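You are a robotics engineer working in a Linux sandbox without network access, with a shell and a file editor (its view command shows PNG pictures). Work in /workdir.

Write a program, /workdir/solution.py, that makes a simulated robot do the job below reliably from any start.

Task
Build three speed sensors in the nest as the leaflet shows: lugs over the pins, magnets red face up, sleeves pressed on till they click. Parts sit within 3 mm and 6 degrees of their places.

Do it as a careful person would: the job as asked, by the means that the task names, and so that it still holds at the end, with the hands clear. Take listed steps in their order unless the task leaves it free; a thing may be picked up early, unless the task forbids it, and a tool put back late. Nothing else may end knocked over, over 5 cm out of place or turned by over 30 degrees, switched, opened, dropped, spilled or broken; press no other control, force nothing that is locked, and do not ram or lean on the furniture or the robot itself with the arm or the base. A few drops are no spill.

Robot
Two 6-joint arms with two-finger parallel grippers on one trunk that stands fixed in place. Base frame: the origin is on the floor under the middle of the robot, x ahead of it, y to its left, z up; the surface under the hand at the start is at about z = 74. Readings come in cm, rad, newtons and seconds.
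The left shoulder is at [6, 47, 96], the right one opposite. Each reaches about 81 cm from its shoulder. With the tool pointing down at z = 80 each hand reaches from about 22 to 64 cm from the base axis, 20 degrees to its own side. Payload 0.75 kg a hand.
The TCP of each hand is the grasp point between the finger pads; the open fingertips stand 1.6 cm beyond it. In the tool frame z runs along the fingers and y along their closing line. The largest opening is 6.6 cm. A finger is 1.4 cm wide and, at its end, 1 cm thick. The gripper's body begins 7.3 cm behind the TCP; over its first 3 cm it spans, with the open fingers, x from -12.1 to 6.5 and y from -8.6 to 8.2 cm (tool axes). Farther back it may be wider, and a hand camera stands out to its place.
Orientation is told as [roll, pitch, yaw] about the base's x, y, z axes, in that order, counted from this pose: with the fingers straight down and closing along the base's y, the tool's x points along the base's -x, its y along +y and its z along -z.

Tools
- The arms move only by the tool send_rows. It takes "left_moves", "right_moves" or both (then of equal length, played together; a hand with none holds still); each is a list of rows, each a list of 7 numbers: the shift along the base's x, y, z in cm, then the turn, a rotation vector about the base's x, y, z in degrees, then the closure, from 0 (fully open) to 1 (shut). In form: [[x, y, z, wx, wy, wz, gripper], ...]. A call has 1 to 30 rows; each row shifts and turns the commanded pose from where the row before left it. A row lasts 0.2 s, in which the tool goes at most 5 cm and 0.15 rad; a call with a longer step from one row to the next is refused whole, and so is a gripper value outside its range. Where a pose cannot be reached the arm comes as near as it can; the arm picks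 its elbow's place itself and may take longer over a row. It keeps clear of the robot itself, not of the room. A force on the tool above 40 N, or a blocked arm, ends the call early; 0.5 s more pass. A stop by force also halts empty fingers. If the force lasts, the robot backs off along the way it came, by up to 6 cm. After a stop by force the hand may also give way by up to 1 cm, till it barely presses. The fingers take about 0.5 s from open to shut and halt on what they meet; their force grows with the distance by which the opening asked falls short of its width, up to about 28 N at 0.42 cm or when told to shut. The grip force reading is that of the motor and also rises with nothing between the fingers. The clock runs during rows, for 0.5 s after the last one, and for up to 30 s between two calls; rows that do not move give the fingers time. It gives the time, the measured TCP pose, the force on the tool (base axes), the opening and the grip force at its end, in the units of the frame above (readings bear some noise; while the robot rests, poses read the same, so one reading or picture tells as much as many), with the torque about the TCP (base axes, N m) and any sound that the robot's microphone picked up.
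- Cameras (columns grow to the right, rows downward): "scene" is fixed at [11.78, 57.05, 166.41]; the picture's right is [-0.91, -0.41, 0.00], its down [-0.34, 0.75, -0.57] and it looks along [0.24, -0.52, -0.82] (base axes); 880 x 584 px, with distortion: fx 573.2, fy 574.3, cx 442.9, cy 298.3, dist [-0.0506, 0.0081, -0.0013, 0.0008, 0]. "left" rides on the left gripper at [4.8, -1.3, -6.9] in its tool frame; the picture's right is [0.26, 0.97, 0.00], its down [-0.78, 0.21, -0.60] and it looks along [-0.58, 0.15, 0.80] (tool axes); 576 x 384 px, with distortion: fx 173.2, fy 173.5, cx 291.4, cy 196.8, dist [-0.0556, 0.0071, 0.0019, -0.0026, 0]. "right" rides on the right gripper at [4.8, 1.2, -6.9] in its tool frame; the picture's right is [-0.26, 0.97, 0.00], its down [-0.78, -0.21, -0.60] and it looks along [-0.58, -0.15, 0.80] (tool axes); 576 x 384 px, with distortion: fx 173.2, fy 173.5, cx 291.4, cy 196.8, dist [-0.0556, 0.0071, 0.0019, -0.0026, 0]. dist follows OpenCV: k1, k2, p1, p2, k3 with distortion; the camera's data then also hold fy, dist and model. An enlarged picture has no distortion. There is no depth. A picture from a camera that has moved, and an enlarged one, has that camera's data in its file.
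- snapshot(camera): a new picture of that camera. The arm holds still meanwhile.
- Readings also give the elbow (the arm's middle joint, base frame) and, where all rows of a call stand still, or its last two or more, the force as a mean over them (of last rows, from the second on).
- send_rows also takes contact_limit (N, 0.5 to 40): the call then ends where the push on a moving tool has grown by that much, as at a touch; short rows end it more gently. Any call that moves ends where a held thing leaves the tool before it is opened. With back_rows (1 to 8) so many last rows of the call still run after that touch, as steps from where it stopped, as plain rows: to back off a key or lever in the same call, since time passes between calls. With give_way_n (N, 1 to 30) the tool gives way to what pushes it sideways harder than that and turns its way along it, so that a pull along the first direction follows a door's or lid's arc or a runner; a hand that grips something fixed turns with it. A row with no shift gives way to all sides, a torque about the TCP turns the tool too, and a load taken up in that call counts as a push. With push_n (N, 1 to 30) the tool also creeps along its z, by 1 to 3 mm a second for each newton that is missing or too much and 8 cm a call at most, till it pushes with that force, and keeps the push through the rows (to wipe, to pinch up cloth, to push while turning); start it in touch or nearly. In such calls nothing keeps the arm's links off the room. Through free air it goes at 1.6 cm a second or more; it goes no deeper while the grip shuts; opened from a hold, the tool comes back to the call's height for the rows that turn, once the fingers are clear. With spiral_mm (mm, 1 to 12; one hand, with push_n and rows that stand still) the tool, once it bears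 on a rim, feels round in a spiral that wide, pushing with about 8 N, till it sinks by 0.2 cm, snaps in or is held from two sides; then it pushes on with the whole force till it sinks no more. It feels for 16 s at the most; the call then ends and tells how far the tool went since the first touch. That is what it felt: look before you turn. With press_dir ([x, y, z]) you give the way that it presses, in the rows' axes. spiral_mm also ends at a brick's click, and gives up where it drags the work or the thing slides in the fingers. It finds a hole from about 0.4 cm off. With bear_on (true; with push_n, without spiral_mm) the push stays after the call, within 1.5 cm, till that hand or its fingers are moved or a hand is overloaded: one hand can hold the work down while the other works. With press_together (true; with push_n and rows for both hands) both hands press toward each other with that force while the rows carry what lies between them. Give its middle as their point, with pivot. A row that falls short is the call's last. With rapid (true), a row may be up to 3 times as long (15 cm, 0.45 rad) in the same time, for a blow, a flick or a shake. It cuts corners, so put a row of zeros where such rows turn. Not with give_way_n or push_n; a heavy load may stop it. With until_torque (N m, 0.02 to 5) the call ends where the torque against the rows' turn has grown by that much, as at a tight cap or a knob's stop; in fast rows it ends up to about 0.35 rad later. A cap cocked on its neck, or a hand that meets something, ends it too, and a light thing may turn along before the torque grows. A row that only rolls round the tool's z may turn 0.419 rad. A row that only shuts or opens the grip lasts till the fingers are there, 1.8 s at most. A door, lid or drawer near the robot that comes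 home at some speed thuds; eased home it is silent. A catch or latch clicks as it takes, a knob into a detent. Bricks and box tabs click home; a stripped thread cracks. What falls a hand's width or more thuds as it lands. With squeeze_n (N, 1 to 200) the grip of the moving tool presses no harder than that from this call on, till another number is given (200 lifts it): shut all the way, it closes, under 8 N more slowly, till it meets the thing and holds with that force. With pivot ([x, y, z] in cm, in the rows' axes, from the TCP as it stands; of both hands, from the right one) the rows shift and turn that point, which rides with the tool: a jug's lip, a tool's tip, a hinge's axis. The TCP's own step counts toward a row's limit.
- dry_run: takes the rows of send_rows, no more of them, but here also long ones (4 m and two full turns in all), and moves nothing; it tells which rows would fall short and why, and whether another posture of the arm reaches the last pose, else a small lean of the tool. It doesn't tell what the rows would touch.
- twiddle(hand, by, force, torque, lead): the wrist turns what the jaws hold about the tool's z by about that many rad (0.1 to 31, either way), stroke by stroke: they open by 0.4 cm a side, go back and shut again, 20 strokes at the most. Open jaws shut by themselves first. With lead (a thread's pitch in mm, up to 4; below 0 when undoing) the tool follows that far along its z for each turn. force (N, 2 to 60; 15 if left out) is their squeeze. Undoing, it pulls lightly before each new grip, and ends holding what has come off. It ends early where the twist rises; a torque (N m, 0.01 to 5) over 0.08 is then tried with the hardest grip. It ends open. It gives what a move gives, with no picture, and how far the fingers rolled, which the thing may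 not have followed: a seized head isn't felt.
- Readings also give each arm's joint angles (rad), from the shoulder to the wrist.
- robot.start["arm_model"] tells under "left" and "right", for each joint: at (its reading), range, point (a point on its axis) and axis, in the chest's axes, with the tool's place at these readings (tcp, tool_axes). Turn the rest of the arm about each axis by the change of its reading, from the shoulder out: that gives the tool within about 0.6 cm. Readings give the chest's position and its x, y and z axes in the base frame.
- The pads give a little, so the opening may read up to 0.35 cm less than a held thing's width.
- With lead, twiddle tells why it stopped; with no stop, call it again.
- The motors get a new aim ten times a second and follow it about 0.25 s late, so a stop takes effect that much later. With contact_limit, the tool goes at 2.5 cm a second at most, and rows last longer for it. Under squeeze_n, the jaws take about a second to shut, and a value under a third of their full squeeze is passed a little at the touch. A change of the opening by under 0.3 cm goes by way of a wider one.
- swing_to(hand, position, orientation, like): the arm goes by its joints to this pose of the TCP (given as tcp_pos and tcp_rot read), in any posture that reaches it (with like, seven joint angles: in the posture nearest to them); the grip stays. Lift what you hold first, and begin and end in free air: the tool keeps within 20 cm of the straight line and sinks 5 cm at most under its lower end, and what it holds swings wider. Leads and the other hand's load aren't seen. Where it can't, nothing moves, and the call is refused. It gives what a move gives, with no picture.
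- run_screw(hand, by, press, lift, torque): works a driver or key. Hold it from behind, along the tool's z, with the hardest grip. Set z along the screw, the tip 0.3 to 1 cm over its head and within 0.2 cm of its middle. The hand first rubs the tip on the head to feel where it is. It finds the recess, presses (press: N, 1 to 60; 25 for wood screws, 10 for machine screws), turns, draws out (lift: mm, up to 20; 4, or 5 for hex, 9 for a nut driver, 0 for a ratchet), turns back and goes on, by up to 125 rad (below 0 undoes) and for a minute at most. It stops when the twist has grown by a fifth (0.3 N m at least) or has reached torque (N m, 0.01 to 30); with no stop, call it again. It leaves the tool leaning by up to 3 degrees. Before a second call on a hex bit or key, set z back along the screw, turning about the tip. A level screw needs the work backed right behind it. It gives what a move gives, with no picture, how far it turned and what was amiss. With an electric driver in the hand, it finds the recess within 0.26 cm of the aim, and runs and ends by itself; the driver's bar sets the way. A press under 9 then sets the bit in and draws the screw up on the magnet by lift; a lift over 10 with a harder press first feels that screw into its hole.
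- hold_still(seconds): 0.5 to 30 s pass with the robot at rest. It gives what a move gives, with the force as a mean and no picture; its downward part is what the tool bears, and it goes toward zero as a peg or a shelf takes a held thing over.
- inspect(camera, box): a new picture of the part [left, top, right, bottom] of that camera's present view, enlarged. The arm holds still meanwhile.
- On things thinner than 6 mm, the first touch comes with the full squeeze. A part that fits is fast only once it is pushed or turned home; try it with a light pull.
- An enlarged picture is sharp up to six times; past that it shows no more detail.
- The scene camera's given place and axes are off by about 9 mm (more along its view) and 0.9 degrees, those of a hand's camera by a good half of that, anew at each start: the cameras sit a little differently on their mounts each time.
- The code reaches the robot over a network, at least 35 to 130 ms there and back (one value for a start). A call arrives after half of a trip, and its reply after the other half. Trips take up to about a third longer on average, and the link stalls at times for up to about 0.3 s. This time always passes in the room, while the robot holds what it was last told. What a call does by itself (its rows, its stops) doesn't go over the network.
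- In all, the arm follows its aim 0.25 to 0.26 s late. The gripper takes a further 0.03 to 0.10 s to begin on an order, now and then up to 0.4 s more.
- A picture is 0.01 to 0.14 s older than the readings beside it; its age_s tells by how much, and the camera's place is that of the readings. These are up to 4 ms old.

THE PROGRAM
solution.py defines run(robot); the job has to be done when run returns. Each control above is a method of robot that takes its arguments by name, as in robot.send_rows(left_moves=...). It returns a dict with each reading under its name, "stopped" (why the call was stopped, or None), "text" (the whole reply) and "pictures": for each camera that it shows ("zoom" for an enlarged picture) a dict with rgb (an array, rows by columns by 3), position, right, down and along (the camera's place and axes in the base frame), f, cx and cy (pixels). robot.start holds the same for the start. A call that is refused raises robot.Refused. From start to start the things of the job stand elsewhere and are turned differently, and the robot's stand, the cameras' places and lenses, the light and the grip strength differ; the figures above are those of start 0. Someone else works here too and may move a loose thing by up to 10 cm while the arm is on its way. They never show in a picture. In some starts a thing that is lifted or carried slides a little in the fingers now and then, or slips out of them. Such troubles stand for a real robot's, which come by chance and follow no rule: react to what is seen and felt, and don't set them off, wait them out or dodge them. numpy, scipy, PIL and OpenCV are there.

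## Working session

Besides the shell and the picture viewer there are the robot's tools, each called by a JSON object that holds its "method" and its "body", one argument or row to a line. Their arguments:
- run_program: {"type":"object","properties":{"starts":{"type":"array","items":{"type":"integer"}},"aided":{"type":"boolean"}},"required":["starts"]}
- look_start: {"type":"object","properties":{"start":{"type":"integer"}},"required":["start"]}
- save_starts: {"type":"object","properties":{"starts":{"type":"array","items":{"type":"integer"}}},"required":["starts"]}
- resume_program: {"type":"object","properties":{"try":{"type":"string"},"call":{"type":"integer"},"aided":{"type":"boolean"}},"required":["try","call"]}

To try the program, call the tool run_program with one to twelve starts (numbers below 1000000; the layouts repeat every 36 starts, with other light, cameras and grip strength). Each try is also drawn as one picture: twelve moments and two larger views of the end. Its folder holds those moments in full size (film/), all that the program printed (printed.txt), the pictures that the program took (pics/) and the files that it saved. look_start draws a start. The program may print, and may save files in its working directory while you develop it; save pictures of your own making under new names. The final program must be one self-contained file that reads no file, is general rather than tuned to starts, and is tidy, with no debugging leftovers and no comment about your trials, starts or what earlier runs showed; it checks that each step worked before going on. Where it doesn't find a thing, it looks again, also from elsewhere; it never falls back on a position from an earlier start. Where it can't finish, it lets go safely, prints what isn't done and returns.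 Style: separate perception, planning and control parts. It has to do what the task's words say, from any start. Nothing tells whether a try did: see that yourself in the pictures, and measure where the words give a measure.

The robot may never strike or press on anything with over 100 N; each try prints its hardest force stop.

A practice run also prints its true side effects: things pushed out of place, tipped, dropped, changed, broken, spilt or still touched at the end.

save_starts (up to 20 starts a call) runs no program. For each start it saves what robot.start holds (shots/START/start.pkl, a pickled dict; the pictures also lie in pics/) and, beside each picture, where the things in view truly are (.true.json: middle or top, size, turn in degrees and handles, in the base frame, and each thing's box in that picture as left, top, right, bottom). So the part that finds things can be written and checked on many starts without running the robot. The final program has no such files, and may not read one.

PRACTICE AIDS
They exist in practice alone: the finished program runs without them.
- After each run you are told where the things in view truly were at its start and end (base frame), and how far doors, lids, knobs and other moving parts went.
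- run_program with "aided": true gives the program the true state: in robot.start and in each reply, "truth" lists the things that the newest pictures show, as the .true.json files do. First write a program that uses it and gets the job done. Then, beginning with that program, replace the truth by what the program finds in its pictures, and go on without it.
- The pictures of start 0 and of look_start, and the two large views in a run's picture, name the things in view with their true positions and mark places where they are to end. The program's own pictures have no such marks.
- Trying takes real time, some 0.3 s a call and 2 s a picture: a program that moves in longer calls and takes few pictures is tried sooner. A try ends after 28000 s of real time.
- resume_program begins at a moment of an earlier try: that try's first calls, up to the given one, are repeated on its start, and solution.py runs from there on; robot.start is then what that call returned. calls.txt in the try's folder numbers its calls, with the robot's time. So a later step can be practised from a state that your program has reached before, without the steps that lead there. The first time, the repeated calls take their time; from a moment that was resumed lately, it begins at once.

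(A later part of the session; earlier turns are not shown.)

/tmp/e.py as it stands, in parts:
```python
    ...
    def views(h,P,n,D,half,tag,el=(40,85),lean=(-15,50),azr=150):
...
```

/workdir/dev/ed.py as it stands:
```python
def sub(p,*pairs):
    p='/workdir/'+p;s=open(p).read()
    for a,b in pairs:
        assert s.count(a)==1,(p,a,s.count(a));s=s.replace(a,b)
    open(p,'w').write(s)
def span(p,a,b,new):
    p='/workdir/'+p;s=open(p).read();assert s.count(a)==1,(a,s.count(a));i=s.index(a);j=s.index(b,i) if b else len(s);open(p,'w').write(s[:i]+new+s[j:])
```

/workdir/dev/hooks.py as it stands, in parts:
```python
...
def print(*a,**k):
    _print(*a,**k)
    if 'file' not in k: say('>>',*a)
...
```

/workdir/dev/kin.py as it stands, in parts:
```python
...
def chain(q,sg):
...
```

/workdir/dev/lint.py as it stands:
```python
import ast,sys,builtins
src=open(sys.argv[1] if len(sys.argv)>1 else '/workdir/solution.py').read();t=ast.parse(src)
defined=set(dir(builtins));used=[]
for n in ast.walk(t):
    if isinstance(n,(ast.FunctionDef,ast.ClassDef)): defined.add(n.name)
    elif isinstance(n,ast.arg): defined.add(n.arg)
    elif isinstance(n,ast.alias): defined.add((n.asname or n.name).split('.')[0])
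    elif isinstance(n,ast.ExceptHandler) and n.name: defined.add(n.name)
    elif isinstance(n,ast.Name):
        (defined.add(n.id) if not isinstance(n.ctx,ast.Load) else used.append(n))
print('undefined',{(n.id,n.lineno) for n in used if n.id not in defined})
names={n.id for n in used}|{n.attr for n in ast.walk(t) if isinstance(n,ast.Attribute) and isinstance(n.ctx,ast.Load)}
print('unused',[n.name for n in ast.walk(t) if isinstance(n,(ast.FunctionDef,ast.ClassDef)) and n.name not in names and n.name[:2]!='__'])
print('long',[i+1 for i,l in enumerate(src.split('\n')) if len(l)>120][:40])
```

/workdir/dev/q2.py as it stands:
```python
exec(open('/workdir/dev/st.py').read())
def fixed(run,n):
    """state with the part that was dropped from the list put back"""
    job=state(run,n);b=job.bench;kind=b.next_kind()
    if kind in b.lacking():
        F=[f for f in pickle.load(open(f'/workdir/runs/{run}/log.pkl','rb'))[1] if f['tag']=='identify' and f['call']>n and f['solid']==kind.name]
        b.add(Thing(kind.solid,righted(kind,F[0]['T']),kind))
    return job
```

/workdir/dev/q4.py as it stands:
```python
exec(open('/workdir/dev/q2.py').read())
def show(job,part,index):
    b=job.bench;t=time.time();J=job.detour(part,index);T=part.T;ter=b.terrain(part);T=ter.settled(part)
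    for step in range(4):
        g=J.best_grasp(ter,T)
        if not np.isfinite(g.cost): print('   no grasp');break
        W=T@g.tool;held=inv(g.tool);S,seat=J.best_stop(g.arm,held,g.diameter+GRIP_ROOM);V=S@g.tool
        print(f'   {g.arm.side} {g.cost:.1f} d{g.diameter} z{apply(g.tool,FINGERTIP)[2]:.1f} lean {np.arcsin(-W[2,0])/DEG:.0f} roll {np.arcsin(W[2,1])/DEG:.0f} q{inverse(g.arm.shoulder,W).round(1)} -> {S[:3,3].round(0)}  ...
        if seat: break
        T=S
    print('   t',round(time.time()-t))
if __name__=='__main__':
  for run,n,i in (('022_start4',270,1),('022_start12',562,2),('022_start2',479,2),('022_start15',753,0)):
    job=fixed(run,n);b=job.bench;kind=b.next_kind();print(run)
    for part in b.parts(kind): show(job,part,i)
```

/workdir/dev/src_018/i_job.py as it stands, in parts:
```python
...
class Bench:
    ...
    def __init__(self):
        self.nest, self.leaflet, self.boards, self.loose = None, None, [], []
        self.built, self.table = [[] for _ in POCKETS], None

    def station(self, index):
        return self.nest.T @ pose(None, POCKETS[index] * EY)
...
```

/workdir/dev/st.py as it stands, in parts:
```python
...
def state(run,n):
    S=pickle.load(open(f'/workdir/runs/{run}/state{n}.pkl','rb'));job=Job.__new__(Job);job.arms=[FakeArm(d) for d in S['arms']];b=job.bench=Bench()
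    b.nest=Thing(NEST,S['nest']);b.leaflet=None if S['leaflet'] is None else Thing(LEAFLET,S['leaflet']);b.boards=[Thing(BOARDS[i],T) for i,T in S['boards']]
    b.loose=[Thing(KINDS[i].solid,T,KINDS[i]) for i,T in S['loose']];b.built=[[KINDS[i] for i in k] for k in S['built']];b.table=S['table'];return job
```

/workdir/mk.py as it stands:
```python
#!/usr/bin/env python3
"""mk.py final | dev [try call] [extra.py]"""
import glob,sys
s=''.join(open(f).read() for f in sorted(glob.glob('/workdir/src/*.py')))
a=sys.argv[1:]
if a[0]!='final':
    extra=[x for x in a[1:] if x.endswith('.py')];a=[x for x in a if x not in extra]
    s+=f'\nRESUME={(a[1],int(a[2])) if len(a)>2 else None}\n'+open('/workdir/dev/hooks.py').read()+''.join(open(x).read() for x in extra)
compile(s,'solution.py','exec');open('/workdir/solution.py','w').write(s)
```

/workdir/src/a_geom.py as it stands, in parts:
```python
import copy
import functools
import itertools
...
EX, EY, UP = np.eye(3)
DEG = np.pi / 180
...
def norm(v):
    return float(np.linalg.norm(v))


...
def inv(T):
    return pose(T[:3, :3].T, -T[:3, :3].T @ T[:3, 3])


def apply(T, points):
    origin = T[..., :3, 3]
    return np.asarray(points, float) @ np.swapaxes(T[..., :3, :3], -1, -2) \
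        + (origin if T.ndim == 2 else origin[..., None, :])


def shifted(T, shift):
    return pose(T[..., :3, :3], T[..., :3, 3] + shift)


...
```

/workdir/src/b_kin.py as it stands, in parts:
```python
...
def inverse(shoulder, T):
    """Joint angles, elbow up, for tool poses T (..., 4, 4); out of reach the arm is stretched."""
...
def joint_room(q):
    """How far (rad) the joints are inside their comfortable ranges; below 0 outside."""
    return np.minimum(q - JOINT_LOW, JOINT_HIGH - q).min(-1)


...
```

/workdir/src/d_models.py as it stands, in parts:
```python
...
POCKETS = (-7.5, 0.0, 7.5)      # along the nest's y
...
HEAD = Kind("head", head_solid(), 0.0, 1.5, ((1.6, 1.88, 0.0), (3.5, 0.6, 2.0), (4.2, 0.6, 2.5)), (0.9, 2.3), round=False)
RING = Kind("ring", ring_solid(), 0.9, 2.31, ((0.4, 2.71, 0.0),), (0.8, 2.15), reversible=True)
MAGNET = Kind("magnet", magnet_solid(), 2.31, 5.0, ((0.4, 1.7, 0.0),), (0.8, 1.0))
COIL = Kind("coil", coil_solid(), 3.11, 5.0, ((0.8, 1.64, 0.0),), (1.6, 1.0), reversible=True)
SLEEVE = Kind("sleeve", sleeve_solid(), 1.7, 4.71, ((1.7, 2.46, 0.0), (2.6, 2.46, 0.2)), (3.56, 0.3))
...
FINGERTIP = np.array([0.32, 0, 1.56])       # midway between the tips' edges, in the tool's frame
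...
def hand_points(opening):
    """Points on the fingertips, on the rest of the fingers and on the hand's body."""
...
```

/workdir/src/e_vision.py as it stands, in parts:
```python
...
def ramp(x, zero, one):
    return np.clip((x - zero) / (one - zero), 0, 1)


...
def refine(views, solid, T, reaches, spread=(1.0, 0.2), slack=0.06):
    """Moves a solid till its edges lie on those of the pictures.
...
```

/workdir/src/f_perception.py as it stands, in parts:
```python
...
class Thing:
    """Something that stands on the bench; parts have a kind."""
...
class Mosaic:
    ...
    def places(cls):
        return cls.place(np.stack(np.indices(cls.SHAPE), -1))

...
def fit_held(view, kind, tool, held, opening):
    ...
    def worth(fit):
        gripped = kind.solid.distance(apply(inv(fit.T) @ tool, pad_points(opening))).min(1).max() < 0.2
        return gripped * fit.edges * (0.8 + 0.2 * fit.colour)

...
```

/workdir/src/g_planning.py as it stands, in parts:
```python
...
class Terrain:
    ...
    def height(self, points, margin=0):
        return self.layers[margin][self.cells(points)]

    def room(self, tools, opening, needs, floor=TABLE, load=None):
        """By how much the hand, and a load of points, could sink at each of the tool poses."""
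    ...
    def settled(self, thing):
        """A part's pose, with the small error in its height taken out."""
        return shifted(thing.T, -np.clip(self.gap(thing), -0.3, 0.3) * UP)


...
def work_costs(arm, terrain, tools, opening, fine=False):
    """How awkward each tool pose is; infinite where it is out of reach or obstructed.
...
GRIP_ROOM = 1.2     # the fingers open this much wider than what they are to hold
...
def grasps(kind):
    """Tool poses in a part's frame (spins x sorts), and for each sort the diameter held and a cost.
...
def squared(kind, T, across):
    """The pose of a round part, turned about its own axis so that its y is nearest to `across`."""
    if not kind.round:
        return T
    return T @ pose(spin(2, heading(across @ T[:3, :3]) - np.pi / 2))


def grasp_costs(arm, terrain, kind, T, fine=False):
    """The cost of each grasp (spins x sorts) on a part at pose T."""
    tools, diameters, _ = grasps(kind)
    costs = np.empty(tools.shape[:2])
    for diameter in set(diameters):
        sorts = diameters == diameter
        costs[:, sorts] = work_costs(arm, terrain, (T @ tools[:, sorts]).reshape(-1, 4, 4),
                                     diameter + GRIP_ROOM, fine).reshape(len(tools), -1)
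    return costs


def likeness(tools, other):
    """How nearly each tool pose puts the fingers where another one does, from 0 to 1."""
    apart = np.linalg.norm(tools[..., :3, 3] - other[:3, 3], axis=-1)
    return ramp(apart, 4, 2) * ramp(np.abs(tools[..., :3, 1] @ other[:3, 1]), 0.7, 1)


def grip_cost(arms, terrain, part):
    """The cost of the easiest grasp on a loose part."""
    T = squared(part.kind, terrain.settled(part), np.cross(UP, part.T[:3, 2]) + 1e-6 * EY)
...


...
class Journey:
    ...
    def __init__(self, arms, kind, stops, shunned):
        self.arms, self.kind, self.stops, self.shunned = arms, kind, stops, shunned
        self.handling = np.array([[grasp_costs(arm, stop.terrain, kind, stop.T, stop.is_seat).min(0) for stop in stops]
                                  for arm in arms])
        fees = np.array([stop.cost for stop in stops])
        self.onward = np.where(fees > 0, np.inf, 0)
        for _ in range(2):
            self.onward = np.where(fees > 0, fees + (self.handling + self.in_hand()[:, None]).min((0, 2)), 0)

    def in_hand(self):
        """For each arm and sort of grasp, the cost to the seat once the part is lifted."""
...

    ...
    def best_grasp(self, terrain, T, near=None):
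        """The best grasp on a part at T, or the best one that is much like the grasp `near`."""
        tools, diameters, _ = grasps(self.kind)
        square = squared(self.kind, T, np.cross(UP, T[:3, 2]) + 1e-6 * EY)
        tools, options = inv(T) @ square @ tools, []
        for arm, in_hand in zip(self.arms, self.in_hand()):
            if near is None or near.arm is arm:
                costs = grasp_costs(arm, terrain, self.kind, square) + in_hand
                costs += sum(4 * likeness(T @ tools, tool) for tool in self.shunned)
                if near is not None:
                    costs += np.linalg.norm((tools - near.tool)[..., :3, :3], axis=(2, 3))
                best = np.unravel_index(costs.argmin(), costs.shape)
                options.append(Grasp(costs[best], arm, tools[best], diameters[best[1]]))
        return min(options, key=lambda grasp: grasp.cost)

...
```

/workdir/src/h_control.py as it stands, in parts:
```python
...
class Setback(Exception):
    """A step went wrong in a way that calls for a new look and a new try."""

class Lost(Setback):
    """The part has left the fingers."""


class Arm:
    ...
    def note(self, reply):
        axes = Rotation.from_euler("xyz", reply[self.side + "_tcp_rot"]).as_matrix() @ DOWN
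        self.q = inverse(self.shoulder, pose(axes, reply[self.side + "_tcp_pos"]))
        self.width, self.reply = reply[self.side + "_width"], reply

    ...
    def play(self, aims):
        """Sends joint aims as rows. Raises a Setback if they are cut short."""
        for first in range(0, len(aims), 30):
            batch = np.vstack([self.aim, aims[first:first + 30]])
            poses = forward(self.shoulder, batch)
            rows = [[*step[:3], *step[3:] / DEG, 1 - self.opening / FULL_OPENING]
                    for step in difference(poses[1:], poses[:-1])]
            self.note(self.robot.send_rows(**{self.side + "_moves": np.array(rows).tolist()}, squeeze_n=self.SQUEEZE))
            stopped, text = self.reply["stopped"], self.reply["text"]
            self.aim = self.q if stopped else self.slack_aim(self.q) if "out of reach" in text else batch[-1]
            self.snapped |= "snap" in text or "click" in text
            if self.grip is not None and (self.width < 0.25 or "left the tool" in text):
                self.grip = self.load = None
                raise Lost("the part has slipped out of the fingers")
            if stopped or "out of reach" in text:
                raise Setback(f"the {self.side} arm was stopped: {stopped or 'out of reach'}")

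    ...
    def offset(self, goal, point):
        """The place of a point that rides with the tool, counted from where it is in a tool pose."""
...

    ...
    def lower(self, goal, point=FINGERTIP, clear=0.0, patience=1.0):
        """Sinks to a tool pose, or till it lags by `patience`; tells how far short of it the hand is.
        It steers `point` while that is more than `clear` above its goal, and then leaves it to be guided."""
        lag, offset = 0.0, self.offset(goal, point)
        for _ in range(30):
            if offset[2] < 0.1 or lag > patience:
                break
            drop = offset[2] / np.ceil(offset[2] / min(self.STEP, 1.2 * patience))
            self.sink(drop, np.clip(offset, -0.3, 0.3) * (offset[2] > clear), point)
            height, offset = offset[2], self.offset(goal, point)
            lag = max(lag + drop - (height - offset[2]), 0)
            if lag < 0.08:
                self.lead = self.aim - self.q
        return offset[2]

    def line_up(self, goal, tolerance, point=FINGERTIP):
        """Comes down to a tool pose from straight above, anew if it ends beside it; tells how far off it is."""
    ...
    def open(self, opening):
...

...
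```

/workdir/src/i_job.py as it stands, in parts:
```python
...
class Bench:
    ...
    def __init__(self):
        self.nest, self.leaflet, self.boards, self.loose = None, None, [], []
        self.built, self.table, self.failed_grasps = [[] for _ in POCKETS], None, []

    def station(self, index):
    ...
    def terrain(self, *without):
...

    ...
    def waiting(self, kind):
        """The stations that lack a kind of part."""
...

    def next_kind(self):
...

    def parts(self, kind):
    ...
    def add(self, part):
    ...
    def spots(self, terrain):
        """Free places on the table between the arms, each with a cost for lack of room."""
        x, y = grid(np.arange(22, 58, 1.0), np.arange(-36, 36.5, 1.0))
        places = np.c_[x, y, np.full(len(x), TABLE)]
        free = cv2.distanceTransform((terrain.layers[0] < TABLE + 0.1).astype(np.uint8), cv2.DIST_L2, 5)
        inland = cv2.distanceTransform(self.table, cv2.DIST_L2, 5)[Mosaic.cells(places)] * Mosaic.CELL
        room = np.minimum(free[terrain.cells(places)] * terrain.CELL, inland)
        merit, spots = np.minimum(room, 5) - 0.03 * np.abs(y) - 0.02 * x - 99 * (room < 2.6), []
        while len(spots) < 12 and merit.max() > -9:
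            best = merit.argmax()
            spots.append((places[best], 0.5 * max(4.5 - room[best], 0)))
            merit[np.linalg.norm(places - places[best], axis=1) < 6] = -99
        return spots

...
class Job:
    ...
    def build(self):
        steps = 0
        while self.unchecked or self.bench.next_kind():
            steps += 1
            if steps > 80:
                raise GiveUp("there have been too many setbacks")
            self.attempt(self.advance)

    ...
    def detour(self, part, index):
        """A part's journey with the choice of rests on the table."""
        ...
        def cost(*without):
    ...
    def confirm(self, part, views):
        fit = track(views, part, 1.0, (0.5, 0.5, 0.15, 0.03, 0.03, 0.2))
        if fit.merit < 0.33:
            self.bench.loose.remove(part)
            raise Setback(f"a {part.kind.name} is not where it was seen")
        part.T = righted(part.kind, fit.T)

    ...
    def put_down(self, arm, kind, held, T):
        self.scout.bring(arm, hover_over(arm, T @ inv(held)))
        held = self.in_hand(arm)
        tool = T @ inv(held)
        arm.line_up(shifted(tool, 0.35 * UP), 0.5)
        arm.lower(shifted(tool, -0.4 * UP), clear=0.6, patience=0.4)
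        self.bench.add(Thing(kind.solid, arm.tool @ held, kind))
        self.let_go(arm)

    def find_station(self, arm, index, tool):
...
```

```bash
cd /workdir && export OMP_NUM_THREADS=1 && python3 - <<'E'
exec(open('dev/ed.py').read())
span('src/g_planning.py','def grasp_costs(','def likeness','''def placed_grasps(kind, T):
    """The grasps on a part at pose T, and how far each has been raised to keep the fingertips off its floor."""
    tools, diameters, _ = grasps(kind)
    tools = T @ tools
    tips = tools[..., 2, :] @ [*FINGERTIP, 1] - 0.5 * np.abs(tools[..., 2, 0]) \\
        - (0.2 + (diameters + GRIP_ROOM) / 2) * np.abs(tools[..., 2, 1])
    lifts = np.maximum(apply(T, kind.solid.surface)[:, 2].min() + 0.1 - tips, 0)
    return shifted(tools, lifts[..., None] * UP), lifts


def grasp_costs(arm, terrain, kind, T, fine=False, most_lift=0.32):
    """The cost of each grasp (spins x sorts) on a part at pose T."""
    (tools, lifts), diameters = placed_grasps(kind, T), grasps(kind)[1]
    costs = np.full(lifts.shape, np.inf)
    for diameter in set(diameters):
        some = (diameters == diameter) & (lifts < most_lift)
        costs[some] = work_costs(arm, terrain, tools[some], diameter + GRIP_ROOM, fine) + 10 * lifts[some]
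    return costs


''')
sub('src/g_planning.py',
('''        self.handling = np.array([[grasp_costs(arm, stop.terrain, kind, stop.T, stop.is_seat).min(0) for stop in stops]
                                  for arm in arms])''','''        self.handling = np.array([[grasp_costs(arm, stop.terrain, kind, stop.T, stop.is_seat, 0.16).min(0)
                                   for stop in stops] for arm in arms])'''),
('''        tools, diameters, _ = grasps(self.kind)
        square = squared(self.kind, T, np.cross(UP, T[:3, 2]) + 1e-6 * EY)
        tools, options = inv(T) @ square @ tools, []
''','''        square = squared(self.kind, T, np.cross(UP, T[:3, 2]) + 1e-6 * EY)
        tools, diameters, options = inv(T) @ placed_grasps(self.kind, square)[0], grasps(self.kind)[1], []
'''))
sub('src/f_perception.py',('return gripped * fit.edges * (0.8 + 0.2 * fit.colour)','return (gripped and fit.count > 60) * fit.edges * (0.8 + 0.2 * fit.colour)'))
sub('src/h_control.py',
('''class Lost(Setback):''','''class Blocked(Setback):
    """The arm has been stopped."""


class Lost(Setback):'''),
('raise Setback(f"the {self.side} arm was stopped','raise Blocked(f"the {self.side} arm was stopped'),
('self.width, self.reply = reply[self.side + "_width"], reply','self.width, self.push, self.reply = reply[self.side + "_width"], reply[self.side + "_wrist_force"][2], reply'),
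('if offset[2] < 0.1 or lag > patience:','if offset[2] < 0.1 or lag >= patience * ramp(self.push, 18, 10):'),
('"""Sinks to a tool pose, or till it lags by `patience`; tells how far short of it the hand is.\n        It steers','"""Sinks to a tool pose, or till it pushes or lags by `patience`; tells how far short of it the hand is.\n        It steers'))
sub('src/i_job.py',
('''        if fit.merit < 0.33:
            self.bench.loose''','''        if fit.merit < 0.33 or refine(views[-1:], part.solid, fit.T, (6, 3, 2), (0.1, 0.01)).merit < 0.2:
            self.bench.loose'''),
('''        arm.line_up(shifted(tool, 0.35 * UP), 0.5)
''','''        with contextlib.suppress(Blocked):
            arm.line_up(shifted(tool, 0.35 * UP), 0.5)
'''))
sub('src/a_geom.py',('import copy\n','import contextlib\nimport copy\n'))
E
grep -n "def ramp" -A3 src/*.py; cat > dev/u2.py <<'E'
exec(open('/workdir/dev/q4.py').read().split("if __name__")[0])
for run,n,i in (('027_start11',231,0),('027_start11',258,0),('027_start11',290,0)):
    job=state(run,n);b=job.bench;kind=b.next_kind();print(run,n)
    for part in b.parts(kind): print(part.middle);show(job,part,i)
E
python3 dev/u2.py
```

```text
src/e_vision.py:7:def ramp(x, zero, one):
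src/e_vision.py-8-    return np.clip((x - zero) / (one - zero), 0, 1)
src/e_vision.py-9-
src/e_vision.py-10-
027_start11 231
[51.948  5.853 75.337]
   left 22.1 d0.6 z3.4 lean 22 roll 3 q[-0.7  1.   1.   0.   0.7  0. ] -> [33. 20. 76.] tilt 107 lean 6 roll 2 q[-0.8  0.5  2.  -0.1  0.6  1.2] False
   left 13.2 d0.6 z3.5 lean -32 roll 2 q[-1.1  0.8  1.6  0.5  1.2  0.5] -> [31.  7. 76.] tilt 0 lean 75 roll -0 q[-0.6  0.8  2.  -1.8  1.2  2.8] False
   right 0.3 d1.88 z1.5 lean 15 roll 0 q[ 1.1  0.9  1.1 -0.   0.9  0.1] -> [42. -6. 76.] tilt 0 lean 15 roll 0 q[ 0.8  0.7  1.4  0.1  0.8 -0.3] True
   t 10
[30.429 -9.961 74.974]
   right 21.7 d0.6 z3.5 lean 2 roll 3 q[ 1.   0.6  1.8 -0.   0.7  1.1] -> [ 54. -22.  76.] tilt 107 lean 2 roll 2 q[ 0.4  0.8  1.3  0.1  1.  -1. ] False
   right 13.1 d0.6 z3.5 lean -32 roll -2 q[0.2 0.8 1.6 0.8 0.8 1.4] -> [ 56. -18.  76.] tilt 0 lean 75 roll -0 q[ 0.2  0.9  1.6  1.8  1.1 -2.5] False
   right 0.2 d1.88 z1.5 lean 8 roll -0 q[ 0.5  0.9  1.1  0.   1.1 -0.3] -> [42. -6. 76.] tilt 0 lean 8 roll -0 q[ 0.8  0.8  1.2  0.1  1.  -0.5] True
   t 10
027_start11 258
[30.429 -9.961 74.974]
   right 21.7 d0.6 z3.5 lean 2 roll 3 q[ 1.   0.6  1.8 -0.   0.7  1.1] -> [ 54. -22.  76.] tilt 107 lean 2 roll 2 q[ 0.4  0.8  1.3  0.1  1.  -1. ] False
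   right 13.1 d0.6 z3.5 lean -32 roll -2 q[0.2 0.8 1.6 0.8 0.8 1.4] -> [ 56. -18.  76.] tilt 0 lean 75 roll -0 q[ 0.2  0.9  1.6  1.8  1.1 -2.5] False
   right 0.2 d1.88 z1.5 lean 8 roll -0 q[ 0.5  0.9  1.1  0.   1.1 -0.3] -> [42. -6. 76.] tilt 0 lean 8 roll -0 q[ 0.8  0.8  1.2  0.1  1.  -0.5] True
   t 9
[32.023 18.925 74.993]
   left 19.1 d0.6 z3.5 lean -31 roll 17 q[-1.2  0.7  1.8  0.7  1.   0.2] -> [53.  3. 76.] tilt 0 lean 75 roll -0 q[-0.5  1.1  1.2 -1.7  1.1  2.2] False
   left 1.2 d1.88 z1.6 lean 30 roll -0 q[-0.7  0.9  1.1 -0.3  0.6  0.5] -> [42. -6. 76.] tilt 0 lean 30 roll -0 q[-1.   0.9  1.2 -0.1  0.6  0.2] True
   t 10
027_start11 290
[32.023 18.925 74.993]
   left 19.1 d0.6 z3.5 lean -31 roll 17 q[-1.2  0.7  1.8  0.7  1.   0.2] -> [53.  3. 76.] tilt 0 lean 75 roll -0 q[-0.5  1.1  1.2 -1.7  1.1  2.2] False
   left 1.2 d1.88 z1.6 lean 30 roll -0 q[-0.7  0.9  1.1 -0.3  0.6  0.5] -> [42. -6. 76.] tilt 0 lean 30 roll -0 q[-1.   0.9  1.2 -0.1  0.6  0.2] True
   t 11
[30.318 -9.719 75.58 ]
   right 21.8 d0.6 z3.5 lean 2 roll 4 q[1.  0.6 1.8 0.  0.7 1.1] -> [ 54. -22.  76.] tilt 107 lean 2 roll 2 q[ 0.4  0.8  1.3  0.1  1.  -1. ] False
   right 13.1 d0.6 z3.5 lean -32 roll -2 q[0.2 0.8 1.6 0.8 0.8 1.4] -> [ 56. -18.  76.] tilt 0 lean 75 roll -0 q[ 0.2  0.9  1.6  1.8  1.1 -2.5] False
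   right 0.2 d1.88 z1.5 lean 8 roll 0 q[ 0.5  0.9  1.1  0.   1.1 -0.3] -> [42. -6. 76.] tilt 0 lean 8 roll 0 q[ 0.8  0.8  1.2  0.1  1.  -0.5] True
   t 10
```

```bash
cd /workdir && export OMP_NUM_THREADS=1 && cat > dev/u3.py <<'E'
exec(open('/workdir/dev/q4.py').read().split("if __name__")[0])
job=state('027_start11',290);b=job.bench;part=b.parts(HEAD)[0];ter=b.terrain(part);T=ter.settled(part);print(T[2],part.T[2], apply(T,HEAD.solid.surface)[:,2].min())
J=job.detour(part,0);ih=J.in_hand()[0];arm=job.arms[0]
tools,lifts=placed_grasps(HEAD,T);c=grasp_costs(arm,ter,HEAD,T)[0];d=grasps(HEAD)[1]
for k in np.argsort(ih):
    W=tools[0,k]
    if ih[k]<12 and abs(W[2,1])<0.35 and W[2,2]<-0.2:
        q=inverse(arm.shoulder,W)
        rooms=[[round(float((apply(W,p)[:,2]-ter.height(apply(W,p),m)).min()-bl),2) for p,(m,bl) in zip(hand_points(1.8),N)] for N in (ter.BARE,ter.TIGHT)]
        print(f'ih {ih[k]:.1f} c {c[k]:.1f} d{d[k]} z{apply(inv(T)@W,FINGERTIP)[2]:.1f} lean {np.arcsin(-W[2,0])/DEG:.0f} roll {np.arcsin(W[2,1])/DEG:.0f} lift {lifts[0,k]:.2f}',q.round(1),round(float(joint_room(q)),2),rooms)
E
python3 dev/u3.py
```

```text
[ 0.296  0.912 -0.283 75.653] [ 0.296  0.912 -0.283 75.717] 73.94159058802087
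ih 0.7 c inf d1.88 z1.6 lean -69 roll 17 lift 0.02 [-1.2  1.2  1.2  0.8  1.9  0.2] -0.03 [[-0.04, -1.65, -9.62], [-0.04, -2.0, -9.97]]
ih 1.0 c inf d1.88 z1.7 lean -64 roll 17 lift 0.03 [-1.2  1.1  1.3  0.8  1.7  0.2] 0.07 [[0.08, -0.87, -7.99], [0.08, -1.05, -8.34]]
ih 1.5 c inf d1.88 z1.7 lean -58 roll 17 lift 0.03 [-1.2  1.   1.4  0.8  1.6  0.2] 0.17 [[0.19, -0.18, -6.23], [0.19, -0.33, -6.58]]
ih 1.5 c inf d1.88 z1.7 lean -61 roll 3 lift 0.00 [-1.2  1.   1.3  0.7  1.7  0.5] 0.12 [[0.4, 0.22, -5.73], [0.4, -0.12, -6.08]]
ih 2.1 c inf d1.88 z1.7 lean -69 roll 3 lift 0.00 [-1.2  1.1  1.2  0.7  1.8  0.5] 0.03 [[0.39, -0.51, -7.58], [0.39, -0.7, -7.93]]
ih 2.7 c inf d0.6 z3.4 lean -69 roll 17 lift 0.37 [-1.2  1.2  1.1  0.8  1.9  0.3] -0.07 [[-0.23, -1.84, -9.81], [-0.23, -2.13, -10.16]]
ih 3.0 c inf d0.6 z3.5 lean -64 roll 17 lift 0.38 [-1.2  1.1  1.2  0.8  1.8  0.2] 0.03 [[-0.11, -1.25, -8.18], [-0.11, -1.44, -8.53]]
ih 3.2 c inf d0.6 z4.1 lean -69 roll 17 lift 0.57 [-1.2  1.3  1.1  0.8  1.9  0.3] -0.09 [[-0.23, -1.84, -9.81], [-0.23, -2.13, -10.16]]
ih 3.5 c inf d1.88 z1.7 lean -54 roll 3 lift 0.00 [-1.1  1.   1.4  0.6  1.6  0.5] 0.21 [[0.42, 0.76, -3.77], [0.42, 0.61, -4.12]]
ih 3.5 c inf d0.6 z3.5 lean -58 roll 17 lift 0.38 [-1.2  1.   1.3  0.8  1.6  0.2] 0.13 [[0.0, -0.53, -6.42], [0.0, -0.9, -6.77]]
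ih 3.5 c inf d0.6 z3.5 lean -61 roll 3 lift 0.13 [-1.2  1.1  1.2  0.6  1.7  0.5] 0.07 [[-0.01, -0.44, -6.14], [-0.01, -0.77, -6.49]]
ih 3.5 c inf d1.88 z1.7 lean -51 roll 17 lift 0.01 [-1.2  0.9  1.5  0.8  1.4  0.2] 0.26 [[0.19, 0.31, -4.38], [0.19, 0.16, -4.73]]
ih 3.5 c inf d0.6 z4.1 lean -64 roll 17 lift 0.58 [-1.2  1.2  1.2  0.8  1.8  0.3] 0.02 [[-0.11, -1.22, -8.18], [-0.11, -1.47, -8.53]]
ih 3.6 c inf d0.6 z4.1 lean 69 roll -17 lift 0.57 [-1.2  1.2  1.1  0.8  1.9 -2.9] -0.06 [[-0.09, -1.17, -4.52], [-0.09, -1.42, -4.87]]
ih 4.0 c inf d0.6 z3.6 lean -54 roll 3 lift 0.12 [-1.2  1.   1.3  0.6  1.6  0.5] 0.17 [[-0.01, 0.07, -4.2], [-0.01, -0.41, -4.55]]
ih 4.0 c inf d0.6 z4.1 lean -58 roll 17 lift 0.57 [-1.2  1.1  1.3  0.8  1.7  0.2] 0.12 [[0.0, -0.66, -6.42], [0.0, -1.13, -6.77]]
ih 4.0 c inf d0.6 z4.2 lean -61 roll 3 lift 0.33 [-1.2  1.1  1.2  0.6  1.8  0.5] 0.06 [[-0.01, -0.6, -6.14], [-0.01, -0.91, -6.49]]
ih 4.0 c inf d0.6 z3.5 lean -51 roll 17 lift 0.36 [-1.2  0.9  1.5  0.7  1.5  0.2] 0.22 [[0.0, -0.29, -4.57], [0.0, -0.47, -4.92]]
ih 4.1 c inf d0.6 z3.5 lean -69 roll 3 lift 0.14 [-1.2  1.2  1.1  0.7  1.9  0.5] -0.02 [[-0.01, -0.97, -7.99], [-0.01, -1.12, -8.34]]
ih 4.4 c inf d1.88 z1.6 lean -76 roll 3 lift 0.00 [-1.2  1.2  1.1  0.8  2.   0.5] -0.06 [[0.28, -1.21, -9.29], [0.28, -1.56, -9.64]]
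ih 4.5 c inf d0.6 z4.2 lean -54 roll 3 lift 0.31 [-1.2  1.   1.3  0.6  1.6  0.5] 0.15 [[-0.01, -0.24, -4.2], [-0.01, -0.69, -4.55]]
ih 4.5 c inf d0.6 z4.1 lean -51 roll 17 lift 0.56 [-1.2  1.   1.4  0.7  1.5  0.2] 0.21 [[0.0, -0.32, -4.57], [0.0, -0.79, -4.92]]
ih 4.6 c inf d0.6 z3.4 lean 69 roll -17 lift 0.37 [-1.2  1.2  1.1  0.8  1.9 -2.9] -0.05 [[-0.09, -1.17, -4.52], [-0.09, -1.32, -4.87]]
ih 4.6 c inf d0.6 z4.2 lean -69 roll 3 lift 0.34 [-1.2  1.2  1.   0.7  1.9  0.5] -0.04 [[-0.01, -0.95, -7.99], [-0.01, -1.16, -8.34]]
ih 5.0 c inf d1.88 z1.6 lean -73 roll -12 lift 0.00 [-1.1  1.3  1.   0.7  2.1  0.8] -0.13 [[0.07, -1.26, -9.55], [0.07, -1.41, -9.9]]
ih 5.1 c inf d1.88 z1.6 lean 76 roll -3 lift 0.00 [-1.2  1.2  1.1  0.8  1.9 -2.6] -0.04 [[0.41, -0.38, -3.81], [0.41, -0.58, -4.16]]
ih 5.3 c inf d1.88 z1.6 lean 69 roll -17 lift 0.02 [-1.2  1.2  1.2  0.8  1.9 -2.9] -0.06 [[0.1, -0.76, -4.33], [0.1, -0.91, -4.68]]
ih 5.3 c inf d1.88 z1.7 lean -66 roll -12 lift 0.00 [-1.1  1.2  1.   0.6  2.   0.7] -0.04 [[0.18, -0.35, -7.88], [0.18, -0.5, -8.23]]
ih 5.4 c inf d0.6 z3.5 lean 69 roll -3 lift 0.14 [-1.2  1.2  1.1  0.7  1.9 -2.6] 0.0 [[-0.01, -0.38, -3.06], [-0.01, -0.7, -3.41]]
ih 5.5 c inf d1.88 z1.6 lean 73 roll 12 lift 0.00 [-1.1  1.3  1.   0.7  2.1 -2.4] -0.11 [[0.21, -0.19, -4.72], [0.21, -0.34, -5.07]]
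ih 5.7 c inf d1.88 z1.7 lean -60 roll -12 lift 0.00 [-1.1  1.1  1.1  0.6  1.9  0.7] 0.04 [[0.25, 0.25, -6.07], [0.25, 0.1, -6.42]]
ih 5.8 c inf d1.88 z1.7 lean 64 roll -17 lift 0.03 [-1.2  1.1  1.3  0.8  1.7 -2.9] -0.08 [[0.19, -0.1, -3.22], [0.19, -0.25, -3.57]]
ih 5.8 c inf d1.88 z1.7 lean 66 roll 12 lift 0.00 [-1.1  1.2  1.1  0.6  2.  -2.4] -0.02 [[0.25, 0.27, -3.55], [0.25, 0.12, -3.9]]
ih 5.9 c inf d0.6 z4.2 lean 69 roll -3 lift 0.34 [-1.2  1.2  1.1  0.7  1.9 -2.6] -0.02 [[-0.01, -0.55, -3.06], [-0.01, -0.76, -3.41]]
ih 6.4 c inf d1.88 z1.7 lean 69 roll -3 lift 0.00 [-1.2  1.1  1.2  0.7  1.8 -2.7] 0.05 [[0.39, 0.29, -2.66], [0.39, 0.1, -3.01]]
ih 6.5 c inf d1.88 z1.7 lean -53 roll -12 lift 0.00 [-1.1  1.   1.2  0.5  1.7  0.7] 0.12 [[0.27, 0.48, -4.15], [0.27, 0.33, -4.5]]
ih 6.5 c inf d0.6 z3.5 lean -76 roll 3 lift 0.13 [-1.2  1.3  1.   0.8  2.   0.5] -0.12 [[-0.13, -1.5, -9.7], [-0.13, -1.78, -10.05]]
ih 6.7 c inf d0.6 z4.1 lean 76 roll -3 lift 0.32 [-1.2  1.3  1.   0.8  2.  -2.6] -0.12 [[-0.01, -0.9, -4.23], [-0.01, -1.1, -4.58]]
ih 6.8 c inf d0.6 z3.4 lean -73 roll -12 lift 0.28 [-1.2  1.4  0.8  0.7  2.1  0.8] -0.19 [[-0.19, -1.52, -9.81], [-0.19, -1.67, -10.16]]
ih 7.0 c inf d0.6 z3.4 lean 73 roll 12 lift 0.28 [-1.2  1.3  0.8  0.7  2.1 -2.3] -0.17 [[-0.05, -0.45, -4.98], [-0.05, -0.61, -5.33]]
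ih 7.1 c inf d0.6 z3.5 lean 76 roll -3 lift 0.13 [-1.2  1.3  1.   0.8  2.  -2.6] -0.1 [[-0.01, -0.89, -4.23], [-0.01, -1.05, -4.58]]
ih 7.1 c inf d0.6 z4.1 lean -76 roll 3 lift 0.32 [-1.2  1.3  0.9  0.8  2.   0.5] -0.14 [[-0.13, -1.46, -9.7], [-0.13, -1.65, -10.05]]
ih 7.2 c inf d0.6 z3.5 lean -66 roll -12 lift 0.29 [-1.1  1.3  0.9  0.6  2.   0.7] -0.1 [[-0.07, -0.59, -8.13], [-0.07, -0.74, -8.48]]
ih 7.3 c inf d0.6 z4.1 lean -73 roll -12 lift 0.48 [-1.2  1.4  0.8  0.7  2.2  0.8] -0.22 [[-0.19, -1.52, -9.81], [-0.19, -1.67, -10.16]]
ih 7.4 c inf d0.6 z3.5 lean 66 roll 12 lift 0.29 [-1.1  1.2  0.9  0.6  2.  -2.4] -0.08 [[-0.0, 0.02, -3.8], [-0.0, -0.27, -4.15]]
ih 7.5 c inf d0.6 z3.5 lean 64 roll -17 lift 0.38 [-1.2  1.1  1.3  0.8  1.8 -2.9] -0.05 [[0.0, -0.69, -3.41], [0.0, -0.84, -3.76]]
ih 7.5 c inf d1.88 z1.7 lean 60 roll 12 lift 0.00 [-1.1  1.1  1.1  0.6  1.9 -2.4] 0.06 [[0.25, 0.48, -2.37], [0.25, 0.33, -3.62]]
ih 7.5 c inf d1.88 z1.7 lean 58 roll -17 lift 0.03 [-1.2  1.   1.5  0.8  1.6 -2.9] -0.09 [[0.19, 0.33, -2.07], [0.19, 0.18, -2.42]]
ih 7.5 c inf d0.6 z4.1 lean 73 roll 12 lift 0.48 [-1.2  1.4  0.8  0.7  2.2 -2.3] -0.19 [[-0.05, -0.46, -4.98], [-0.05, -0.61, -5.33]]
ih 7.6 c inf d1.88 z1.7 lean 61 roll -3 lift 0.00 [-1.2  1.   1.3  0.7  1.7 -2.7] 0.14 [[0.4, 0.75, -1.45], [0.4, 0.6, -1.8]]
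ih 7.6 c inf d0.6 z4.1 lean -66 roll -12 lift 0.49 [-1.2  1.3  0.9  0.6  2.   0.8] -0.12 [[-0.07, -0.59, -8.13], [-0.07, -0.74, -8.48]]
ih 7.7 c inf d0.6 z3.5 lean -60 roll -12 lift 0.29 [-1.1  1.2  1.   0.5  1.9  0.7] -0.01 [[-0.0, -0.05, -6.32], [-0.0, -0.31, -6.67]]
ih 7.9 c inf d0.6 z4.1 lean 66 roll 12 lift 0.49 [-1.1  1.3  0.9  0.6  2.  -2.4] -0.1 [[-0.0, -0.12, -3.8], [-0.0, -0.35, -4.15]]
ih 8.0 c inf d0.6 z4.1 lean 64 roll -17 lift 0.58 [-1.2  1.1  1.2  0.8  1.8 -2.9] -0.04 [[0.0, -0.69, -3.41], [0.0, -1.09, -3.76]]
ih 8.0 c inf d0.6 z3.5 lean 60 roll 12 lift 0.29 [-1.1  1.2  1.   0.5  1.9 -2.4] 0.01 [[-0.0, 0.23, -2.62], [-0.0, 0.06, -2.97]]
ih 8.0 c inf d0.6 z3.5 lean 58 roll -17 lift 0.38 [-1.2  1.   1.4  0.8  1.6 -2.9] -0.07 [[0.0, 0.0, -2.26], [0.0, -0.45, -2.61]]
ih 8.1 c inf d0.6 z4.1 lean -60 roll -12 lift 0.48 [-1.1  1.2  1.   0.5  1.9  0.7] -0.03 [[-0.0, -0.16, -6.32], [-0.0, -0.49, -6.67]]
ih 8.1 c inf d0.6 z3.5 lean 61 roll -3 lift 0.13 [-1.2  1.1  1.2  0.6  1.7 -2.7] 0.1 [[-0.01, 0.11, -1.86], [-0.01, -0.37, -2.21]]
ih 8.2 c inf d1.88 z1.7 lean -45 roll 17 lift 0.00 [-1.2  0.8  1.6  0.8  1.3  0.2] 0.35 [[0.2, 0.52, -2.46], [0.2, 0.37, -2.81]]
ih 8.2 c inf d1.88 z1.7 lean -46 roll -12 lift 0.00 [-1.   1.   1.3  0.4  1.6  0.7] 0.2 [[0.29, 0.71, -2.16], [0.29, 0.56, -2.51]]
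ih 8.2 c inf d0.6 z3.5 lean -53 roll -12 lift 0.27 [-1.1  1.1  1.1  0.5  1.8  0.7] 0.08 [[-0.0, 0.21, -4.42], [-0.0, 0.03, -4.77]]
ih 8.4 c inf d1.88 z1.7 lean -46 roll 3 lift 0.00 [-1.1  0.9  1.5  0.6  1.4  0.5] 0.3 [[0.44, 0.99, -1.74], [0.44, 0.84, -2.09]]
ih 8.5 c inf d0.6 z4.1 lean 60 roll 12 lift 0.48 [-1.1  1.2  1.   0.5  1.9 -2.4] -0.01 [[-0.0, 0.21, -2.62], [-0.0, -0.14, -2.97]]
ih 8.5 c inf d0.6 z4.1 lean 58 roll -17 lift 0.57 [-1.2  1.   1.3  0.8  1.6 -2.9] -0.06 [[0.0, -0.3, -2.26], [0.0, -0.77, -2.61]]
ih 8.6 c inf d0.6 z4.2 lean -53 roll -12 lift 0.47 [-1.1  1.1  1.1  0.5  1.8  0.7] 0.06 [[-0.0, 0.18, -4.42], [-0.0, -0.16, -4.77]]
ih 8.6 c inf d0.6 z4.2 lean 61 roll -3 lift 0.33 [-1.2  1.1  1.2  0.6  1.8 -2.7] 0.08 [[-0.01, -0.22, -1.86], [-0.01, -0.42, -2.21]]
ih 8.7 c inf d0.6 z3.5 lean -46 roll -12 lift 0.25 [-1.1  1.   1.2  0.4  1.7  0.7] 0.16 [[-0.0, 0.42, -2.45], [-0.0, 0.27, -2.8]]
ih 8.9 c inf d0.6 z4.1 lean 51 roll -17 lift 0.56 [-1.2  0.9  1.5  0.7  1.5 -2.9] -0.07 [[0.0, 0.01, -1.08], [0.0, -0.14, -1.43]]
ih 8.9 c inf d0.6 z4.2 lean 53 roll 12 lift 0.47 [-1.1  1.1  1.1  0.5  1.8 -2.4] 0.08 [[-0.0, 0.42, -1.48], [-0.0, 0.05, -1.83]]
ih 8.9 c inf d0.6 z3.6 lean -46 roll 3 lift 0.09 [-1.1  0.9  1.4  0.5  1.5  0.5] 0.26 [[-0.01, 0.54, -2.19], [-0.01, -0.05, -2.54]]
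ih 9.0 c inf d0.6 z3.5 lean -45 roll 17 lift 0.34 [-1.2  0.9  1.6  0.7  1.3  0.2] 0.32 [[0.0, 0.32, -2.66], [0.0, -0.15, -3.01]]
ih 9.1 c inf d0.6 z4.2 lean 54 roll -3 lift 0.31 [-1.2  1.   1.3  0.6  1.6 -2.7] 0.17 [[-0.01, 0.1, -0.62], [-0.01, -0.1, -0.97]]
ih 9.2 c inf d0.6 z4.2 lean -46 roll -12 lift 0.44 [-1.1  1.   1.2  0.4  1.7  0.7] 0.15 [[-0.0, 0.42, -2.45], [-0.0, 0.05, -2.8]]
ih 9.3 c inf d0.6 z4.2 lean -46 roll 3 lift 0.29 [-1.1  0.9  1.4  0.5  1.5  0.5] 0.24 [[-0.01, 0.1, -2.19], [-0.01, -0.48, -2.54]]
ih 9.5 c inf d0.6 z4.1 lean -45 roll 17 lift 0.54 [-1.2  0.9  1.5  0.7  1.4  0.2] 0.3 [[0.0, 0.0, -2.66], [0.0, -0.15, -3.01]]
ih 9.5 c inf d0.6 z3.5 lean -39 roll 3 lift 0.06 [-1.1  0.8  1.5  0.5  1.3  0.5] 0.34 [[-0.01, 0.74, -0.15], [-0.01, 0.27, -0.5]]
ih 9.8 c inf d0.6 z4.1 lean -38 roll -12 lift 0.41 [-1.   0.9  1.3  0.3  1.6  0.7] 0.23 [[-0.0, 0.61, -0.46], [-0.0, 0.24, -0.81]]
ih 9.9 c inf d0.6 z3.5 lean 51 roll -17 lift 0.36 [-1.2  0.9  1.5  0.7  1.5 -2.9] -0.08 [[0.0, 0.33, -1.08], [0.0, -0.11, -1.43]]
ih 9.9 c inf d0.6 z3.5 lean 53 roll 12 lift 0.27 [-1.1  1.1  1.1  0.5  1.8 -2.4] 0.1 [[-0.0, 0.42, -1.48], [-0.0, 0.27, -1.83]]
ih 10.0 c inf d0.6 z3.6 lean 54 roll -3 lift 0.12 [-1.2  1.   1.3  0.6  1.6 -2.7] 0.19 [[-0.01, 0.55, -0.62], [-0.01, -0.05, -0.97]]
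ih 10.0 c inf d0.6 z4.2 lean -39 roll 3 lift 0.26 [-1.1  0.8  1.5  0.5  1.3  0.5] 0.33 [[-0.01, 0.42, -0.15], [-0.01, 0.21, -0.5]]
ih 10.1 c inf d0.6 z4.1 lean -38 roll 17 lift 0.51 [-1.2  0.8  1.7  0.7  1.2  0.2] 0.39 [[0.0, 0.31, -0.71], [0.0, 0.16, -1.06]]
ih 10.6 c inf d0.6 z3.5 lean -38 roll 17 lift 0.31 [-1.2  0.8  1.7  0.7  1.2  0.2] 0.4 [[0.0, 0.51, -0.71], [0.0, 0.19, -1.06]]
ih 10.6 c inf d0.6 z3.5 lean -38 roll -12 lift 0.22 [-1.   0.9  1.3  0.3  1.5  0.7] 0.24 [[-0.0, 0.61, -0.46], [-0.0, 0.46, -0.81]]
ih 11.7 c inf d0.6 z3.5 lean -31 roll 3 lift 0.02 [-1.1  0.8  1.6  0.5  1.2  0.5] 0.42 [[-0.01, 0.92, 1.88], [-0.01, 0.59, 1.53]]
```

```bash
cd /workdir && export OMP_NUM_THREADS=1 && python3 - <<'E'
exec(open('dev/ed.py').read())
sub('src/g_planning.py',('lifts = np.maximum(apply(T, kind.solid.surface)[:, 2].min() + 0.1 - tips, 0)','lifts = np.maximum(np.percentile(apply(T, kind.solid.surface)[:, 2], 0.3) + 0.08 - tips, 0)'))
E
python3 dev/u2.py | cut -c1-150 | tail -9
```

```text
[32.023 18.925 74.993]
   left 13.5 d0.6 z3.5 lean -31 roll 3 q[-1.1  0.8  1.6  0.5  1.2  0.5] -> [31.  7. 76.] tilt 0 lean 75 roll -0 q[-0.6  0.8  2.  -1.8  1.2  2.8] False
   right 0.3 d1.88 z1.5 lean 15 roll 0 q[ 1.1  0.9  1.1 -0.   0.9  0.1] -> [42. -6. 76.] tilt 0 lean 15 roll 0 q[ 0.8  0.7  1.4  0.1  0.8 -0.3] True
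   t 8
[30.318 -9.719 75.58 ]
   right 22.2 d0.6 z3.5 lean 2 roll 4 q[1.  0.6 1.8 0.  0.7 1.1] -> [ 54. -22.  76.] tilt 107 lean 2 roll 2 q[ 0.4  0.8  1.3  0.1  1.  -1. ] False
   right 13.5 d0.6 z3.5 lean -32 roll -2 q[0.2 0.8 1.6 0.8 0.8 1.4] -> [ 56. -18.  76.] tilt 0 lean 75 roll -0 q[ 0.2  0.9  1.6  1.8  1.1 -2.5] False
   right 0.2 d1.88 z1.5 lean 8 roll 0 q[ 0.5  0.9  1.1  0.   1.1 -0.3] -> [42. -6. 76.] tilt 0 lean 8 roll 0 q[ 0.8  0.8  1.2  0.1  1.  -0.5] True
   t 8
```

```bash
cd /workdir && export OMP_NUM_THREADS=1 && python3 - <<'E'
exec(open('dev/ed.py').read())
sub('src/i_job.py',
('''        self.built, self.table, self.failed_grasps = [[] for _ in POCKETS], None, []
''','''        self.built, self.table = [[] for _ in POCKETS], None
        self.failed_grasps, self.used_spots = [], []
'''),
('''        """Free places on the table between the arms, each with a cost for lack of room."""''','''        """Free places on the table between the arms, each with a cost for lack of room and for earlier use."""'''),
('''            spots.append((places[best], 0.5 * max(4.5 - room[best], 0)))
''','''            uses = sum(norm((used - places[best])[:2]) < 3 for used in self.used_spots)
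            spots.append((places[best], 0.5 * max(4.5 - room[best], 0) + 0.7 * uses))
'''),
('''        self.bench.add(Thing(kind.solid, arm.tool @ held, kind))
''','''        self.bench.add(Thing(kind.solid, arm.tool @ held, kind))
        self.bench.used_spots.append(apply(T, kind.solid.middle))
'''),
('if steps > 80:','if steps > 90:'))
E
./mk.py dev; python3 dev/lint.py; ls runs/027_start38 | grep -v state; sed -n 1,12p runs/027_start38/printed.txt | cut -c1-200
```

```text
undefined set()
unused []
long [428, 947, 1617, 1874, 1985, 2182, 2199, 2200, 2202, 2204, 2207, 2214, 2218, 2223, 2228, 2230, 2236, 2237, 2238, 2250, 2252, 2253, 2264]
calls.txt
film
film.png
log.pkl
log.txt
pics
printed.txt
solution.py
Setback: the fingers do not get to the ring
Setback: a magnet is not where it was seen
Sensor 1 is built.
Sensor 2 is built.
Sensor 3 is built.
```

```bash
cd /workdir && for n in 428 947 1617 1874 1985; do sed -n ${n}p solution.py; done
```

```text
HEAD = Kind("head", head_solid(), 0.0, 1.5, ((1.6, 1.88, 0.0), (3.5, 0.6, 2.0), (4.2, 0.6, 2.5)), (0.9, 2.3), round=False)
    hinted = {RING: area["green"] > 0.3, MAGNET: area["red"] + area["dark"] > 0.3, COIL: area["copper"] > 0.02 or area["pale"] > 0.5,
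        return [thing for thing in itertools.chain([self.leaflet], self.loose, *stacks) if thing not in (None, *without)]
            state = f"lacks {', '.join(lacking)}" if lacking else "is unchecked" if index in self.unchecked else "is built"
                if bench.waiting(other.kind) and cost(other) + grip_cost(self.arms, bench.terrain(other), other) < np.inf:
```

```bash
cd /workdir && python3 - <<'E'
exec(open('dev/ed.py').read())
sub('src/d_models.py',('''(4.2, 0.6, 2.5)), (0.9, 2.3), round=False)''','''(4.2, 0.6, 2.5)), (0.9, 2.3),
            round=False)'''))
sub('src/f_perception.py',('''    hinted = {RING: area["green"] > 0.3, MAGNET: area["red"] + area["dark"] > 0.3, COIL: area["copper"] > 0.02 or area["pale"] > 0.5,
              HEAD: area["dark"] > 2, SLEEVE: True}''','''    hinted = {HEAD: area["dark"] > 2, RING: area["green"] > 0.3, MAGNET: area["red"] + area["dark"] > 0.3,
              COIL: area["copper"] > 0.02 or area["pale"] > 0.5, SLEEVE: True}'''))
sub('src/i_job.py',('''        return [thing for thing in itertools.chain([self.leaflet], self.loose, *stacks) if thing not in (None, *without)]''',
'''        things = itertools.chain([self.leaflet], self.loose, *stacks)
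        return [thing for thing in things if thing not in (None, *without)]'''),
('''            state = f"lacks {', '.join(lacking)}" if lacking else "is unchecked" if index in self.unchecked else "is built"
            print(f"Sensor {index + 1} {state}.")''','''            if lacking:
                print(f"Sensor {index + 1} lacks its {', '.join(lacking)}.")
            else:
                print(f"Sensor {index + 1} is {'not checked' if index in self.unchecked else 'built'}.")'''),
('''                if bench.waiting(other.kind) and cost(other) + grip_cost(self.arms, bench.terrain(other), other) < np.inf:
                    return other''','''                if bench.waiting(other.kind) and np.isfinite(cost(other)) \\
                        and np.isfinite(grip_cost(self.arms, bench.terrain(other), other)):
                    return other'''))
E
./mk.py dev; python3 dev/lint.py
```

```text
undefined set()
unused []
long [2187, 2204, 2205, 2207, 2209, 2212, 2219, 2223, 2228, 2233, 2235, 2241, 2242, 2243, 2255, 2257, 2258, 2269]
```

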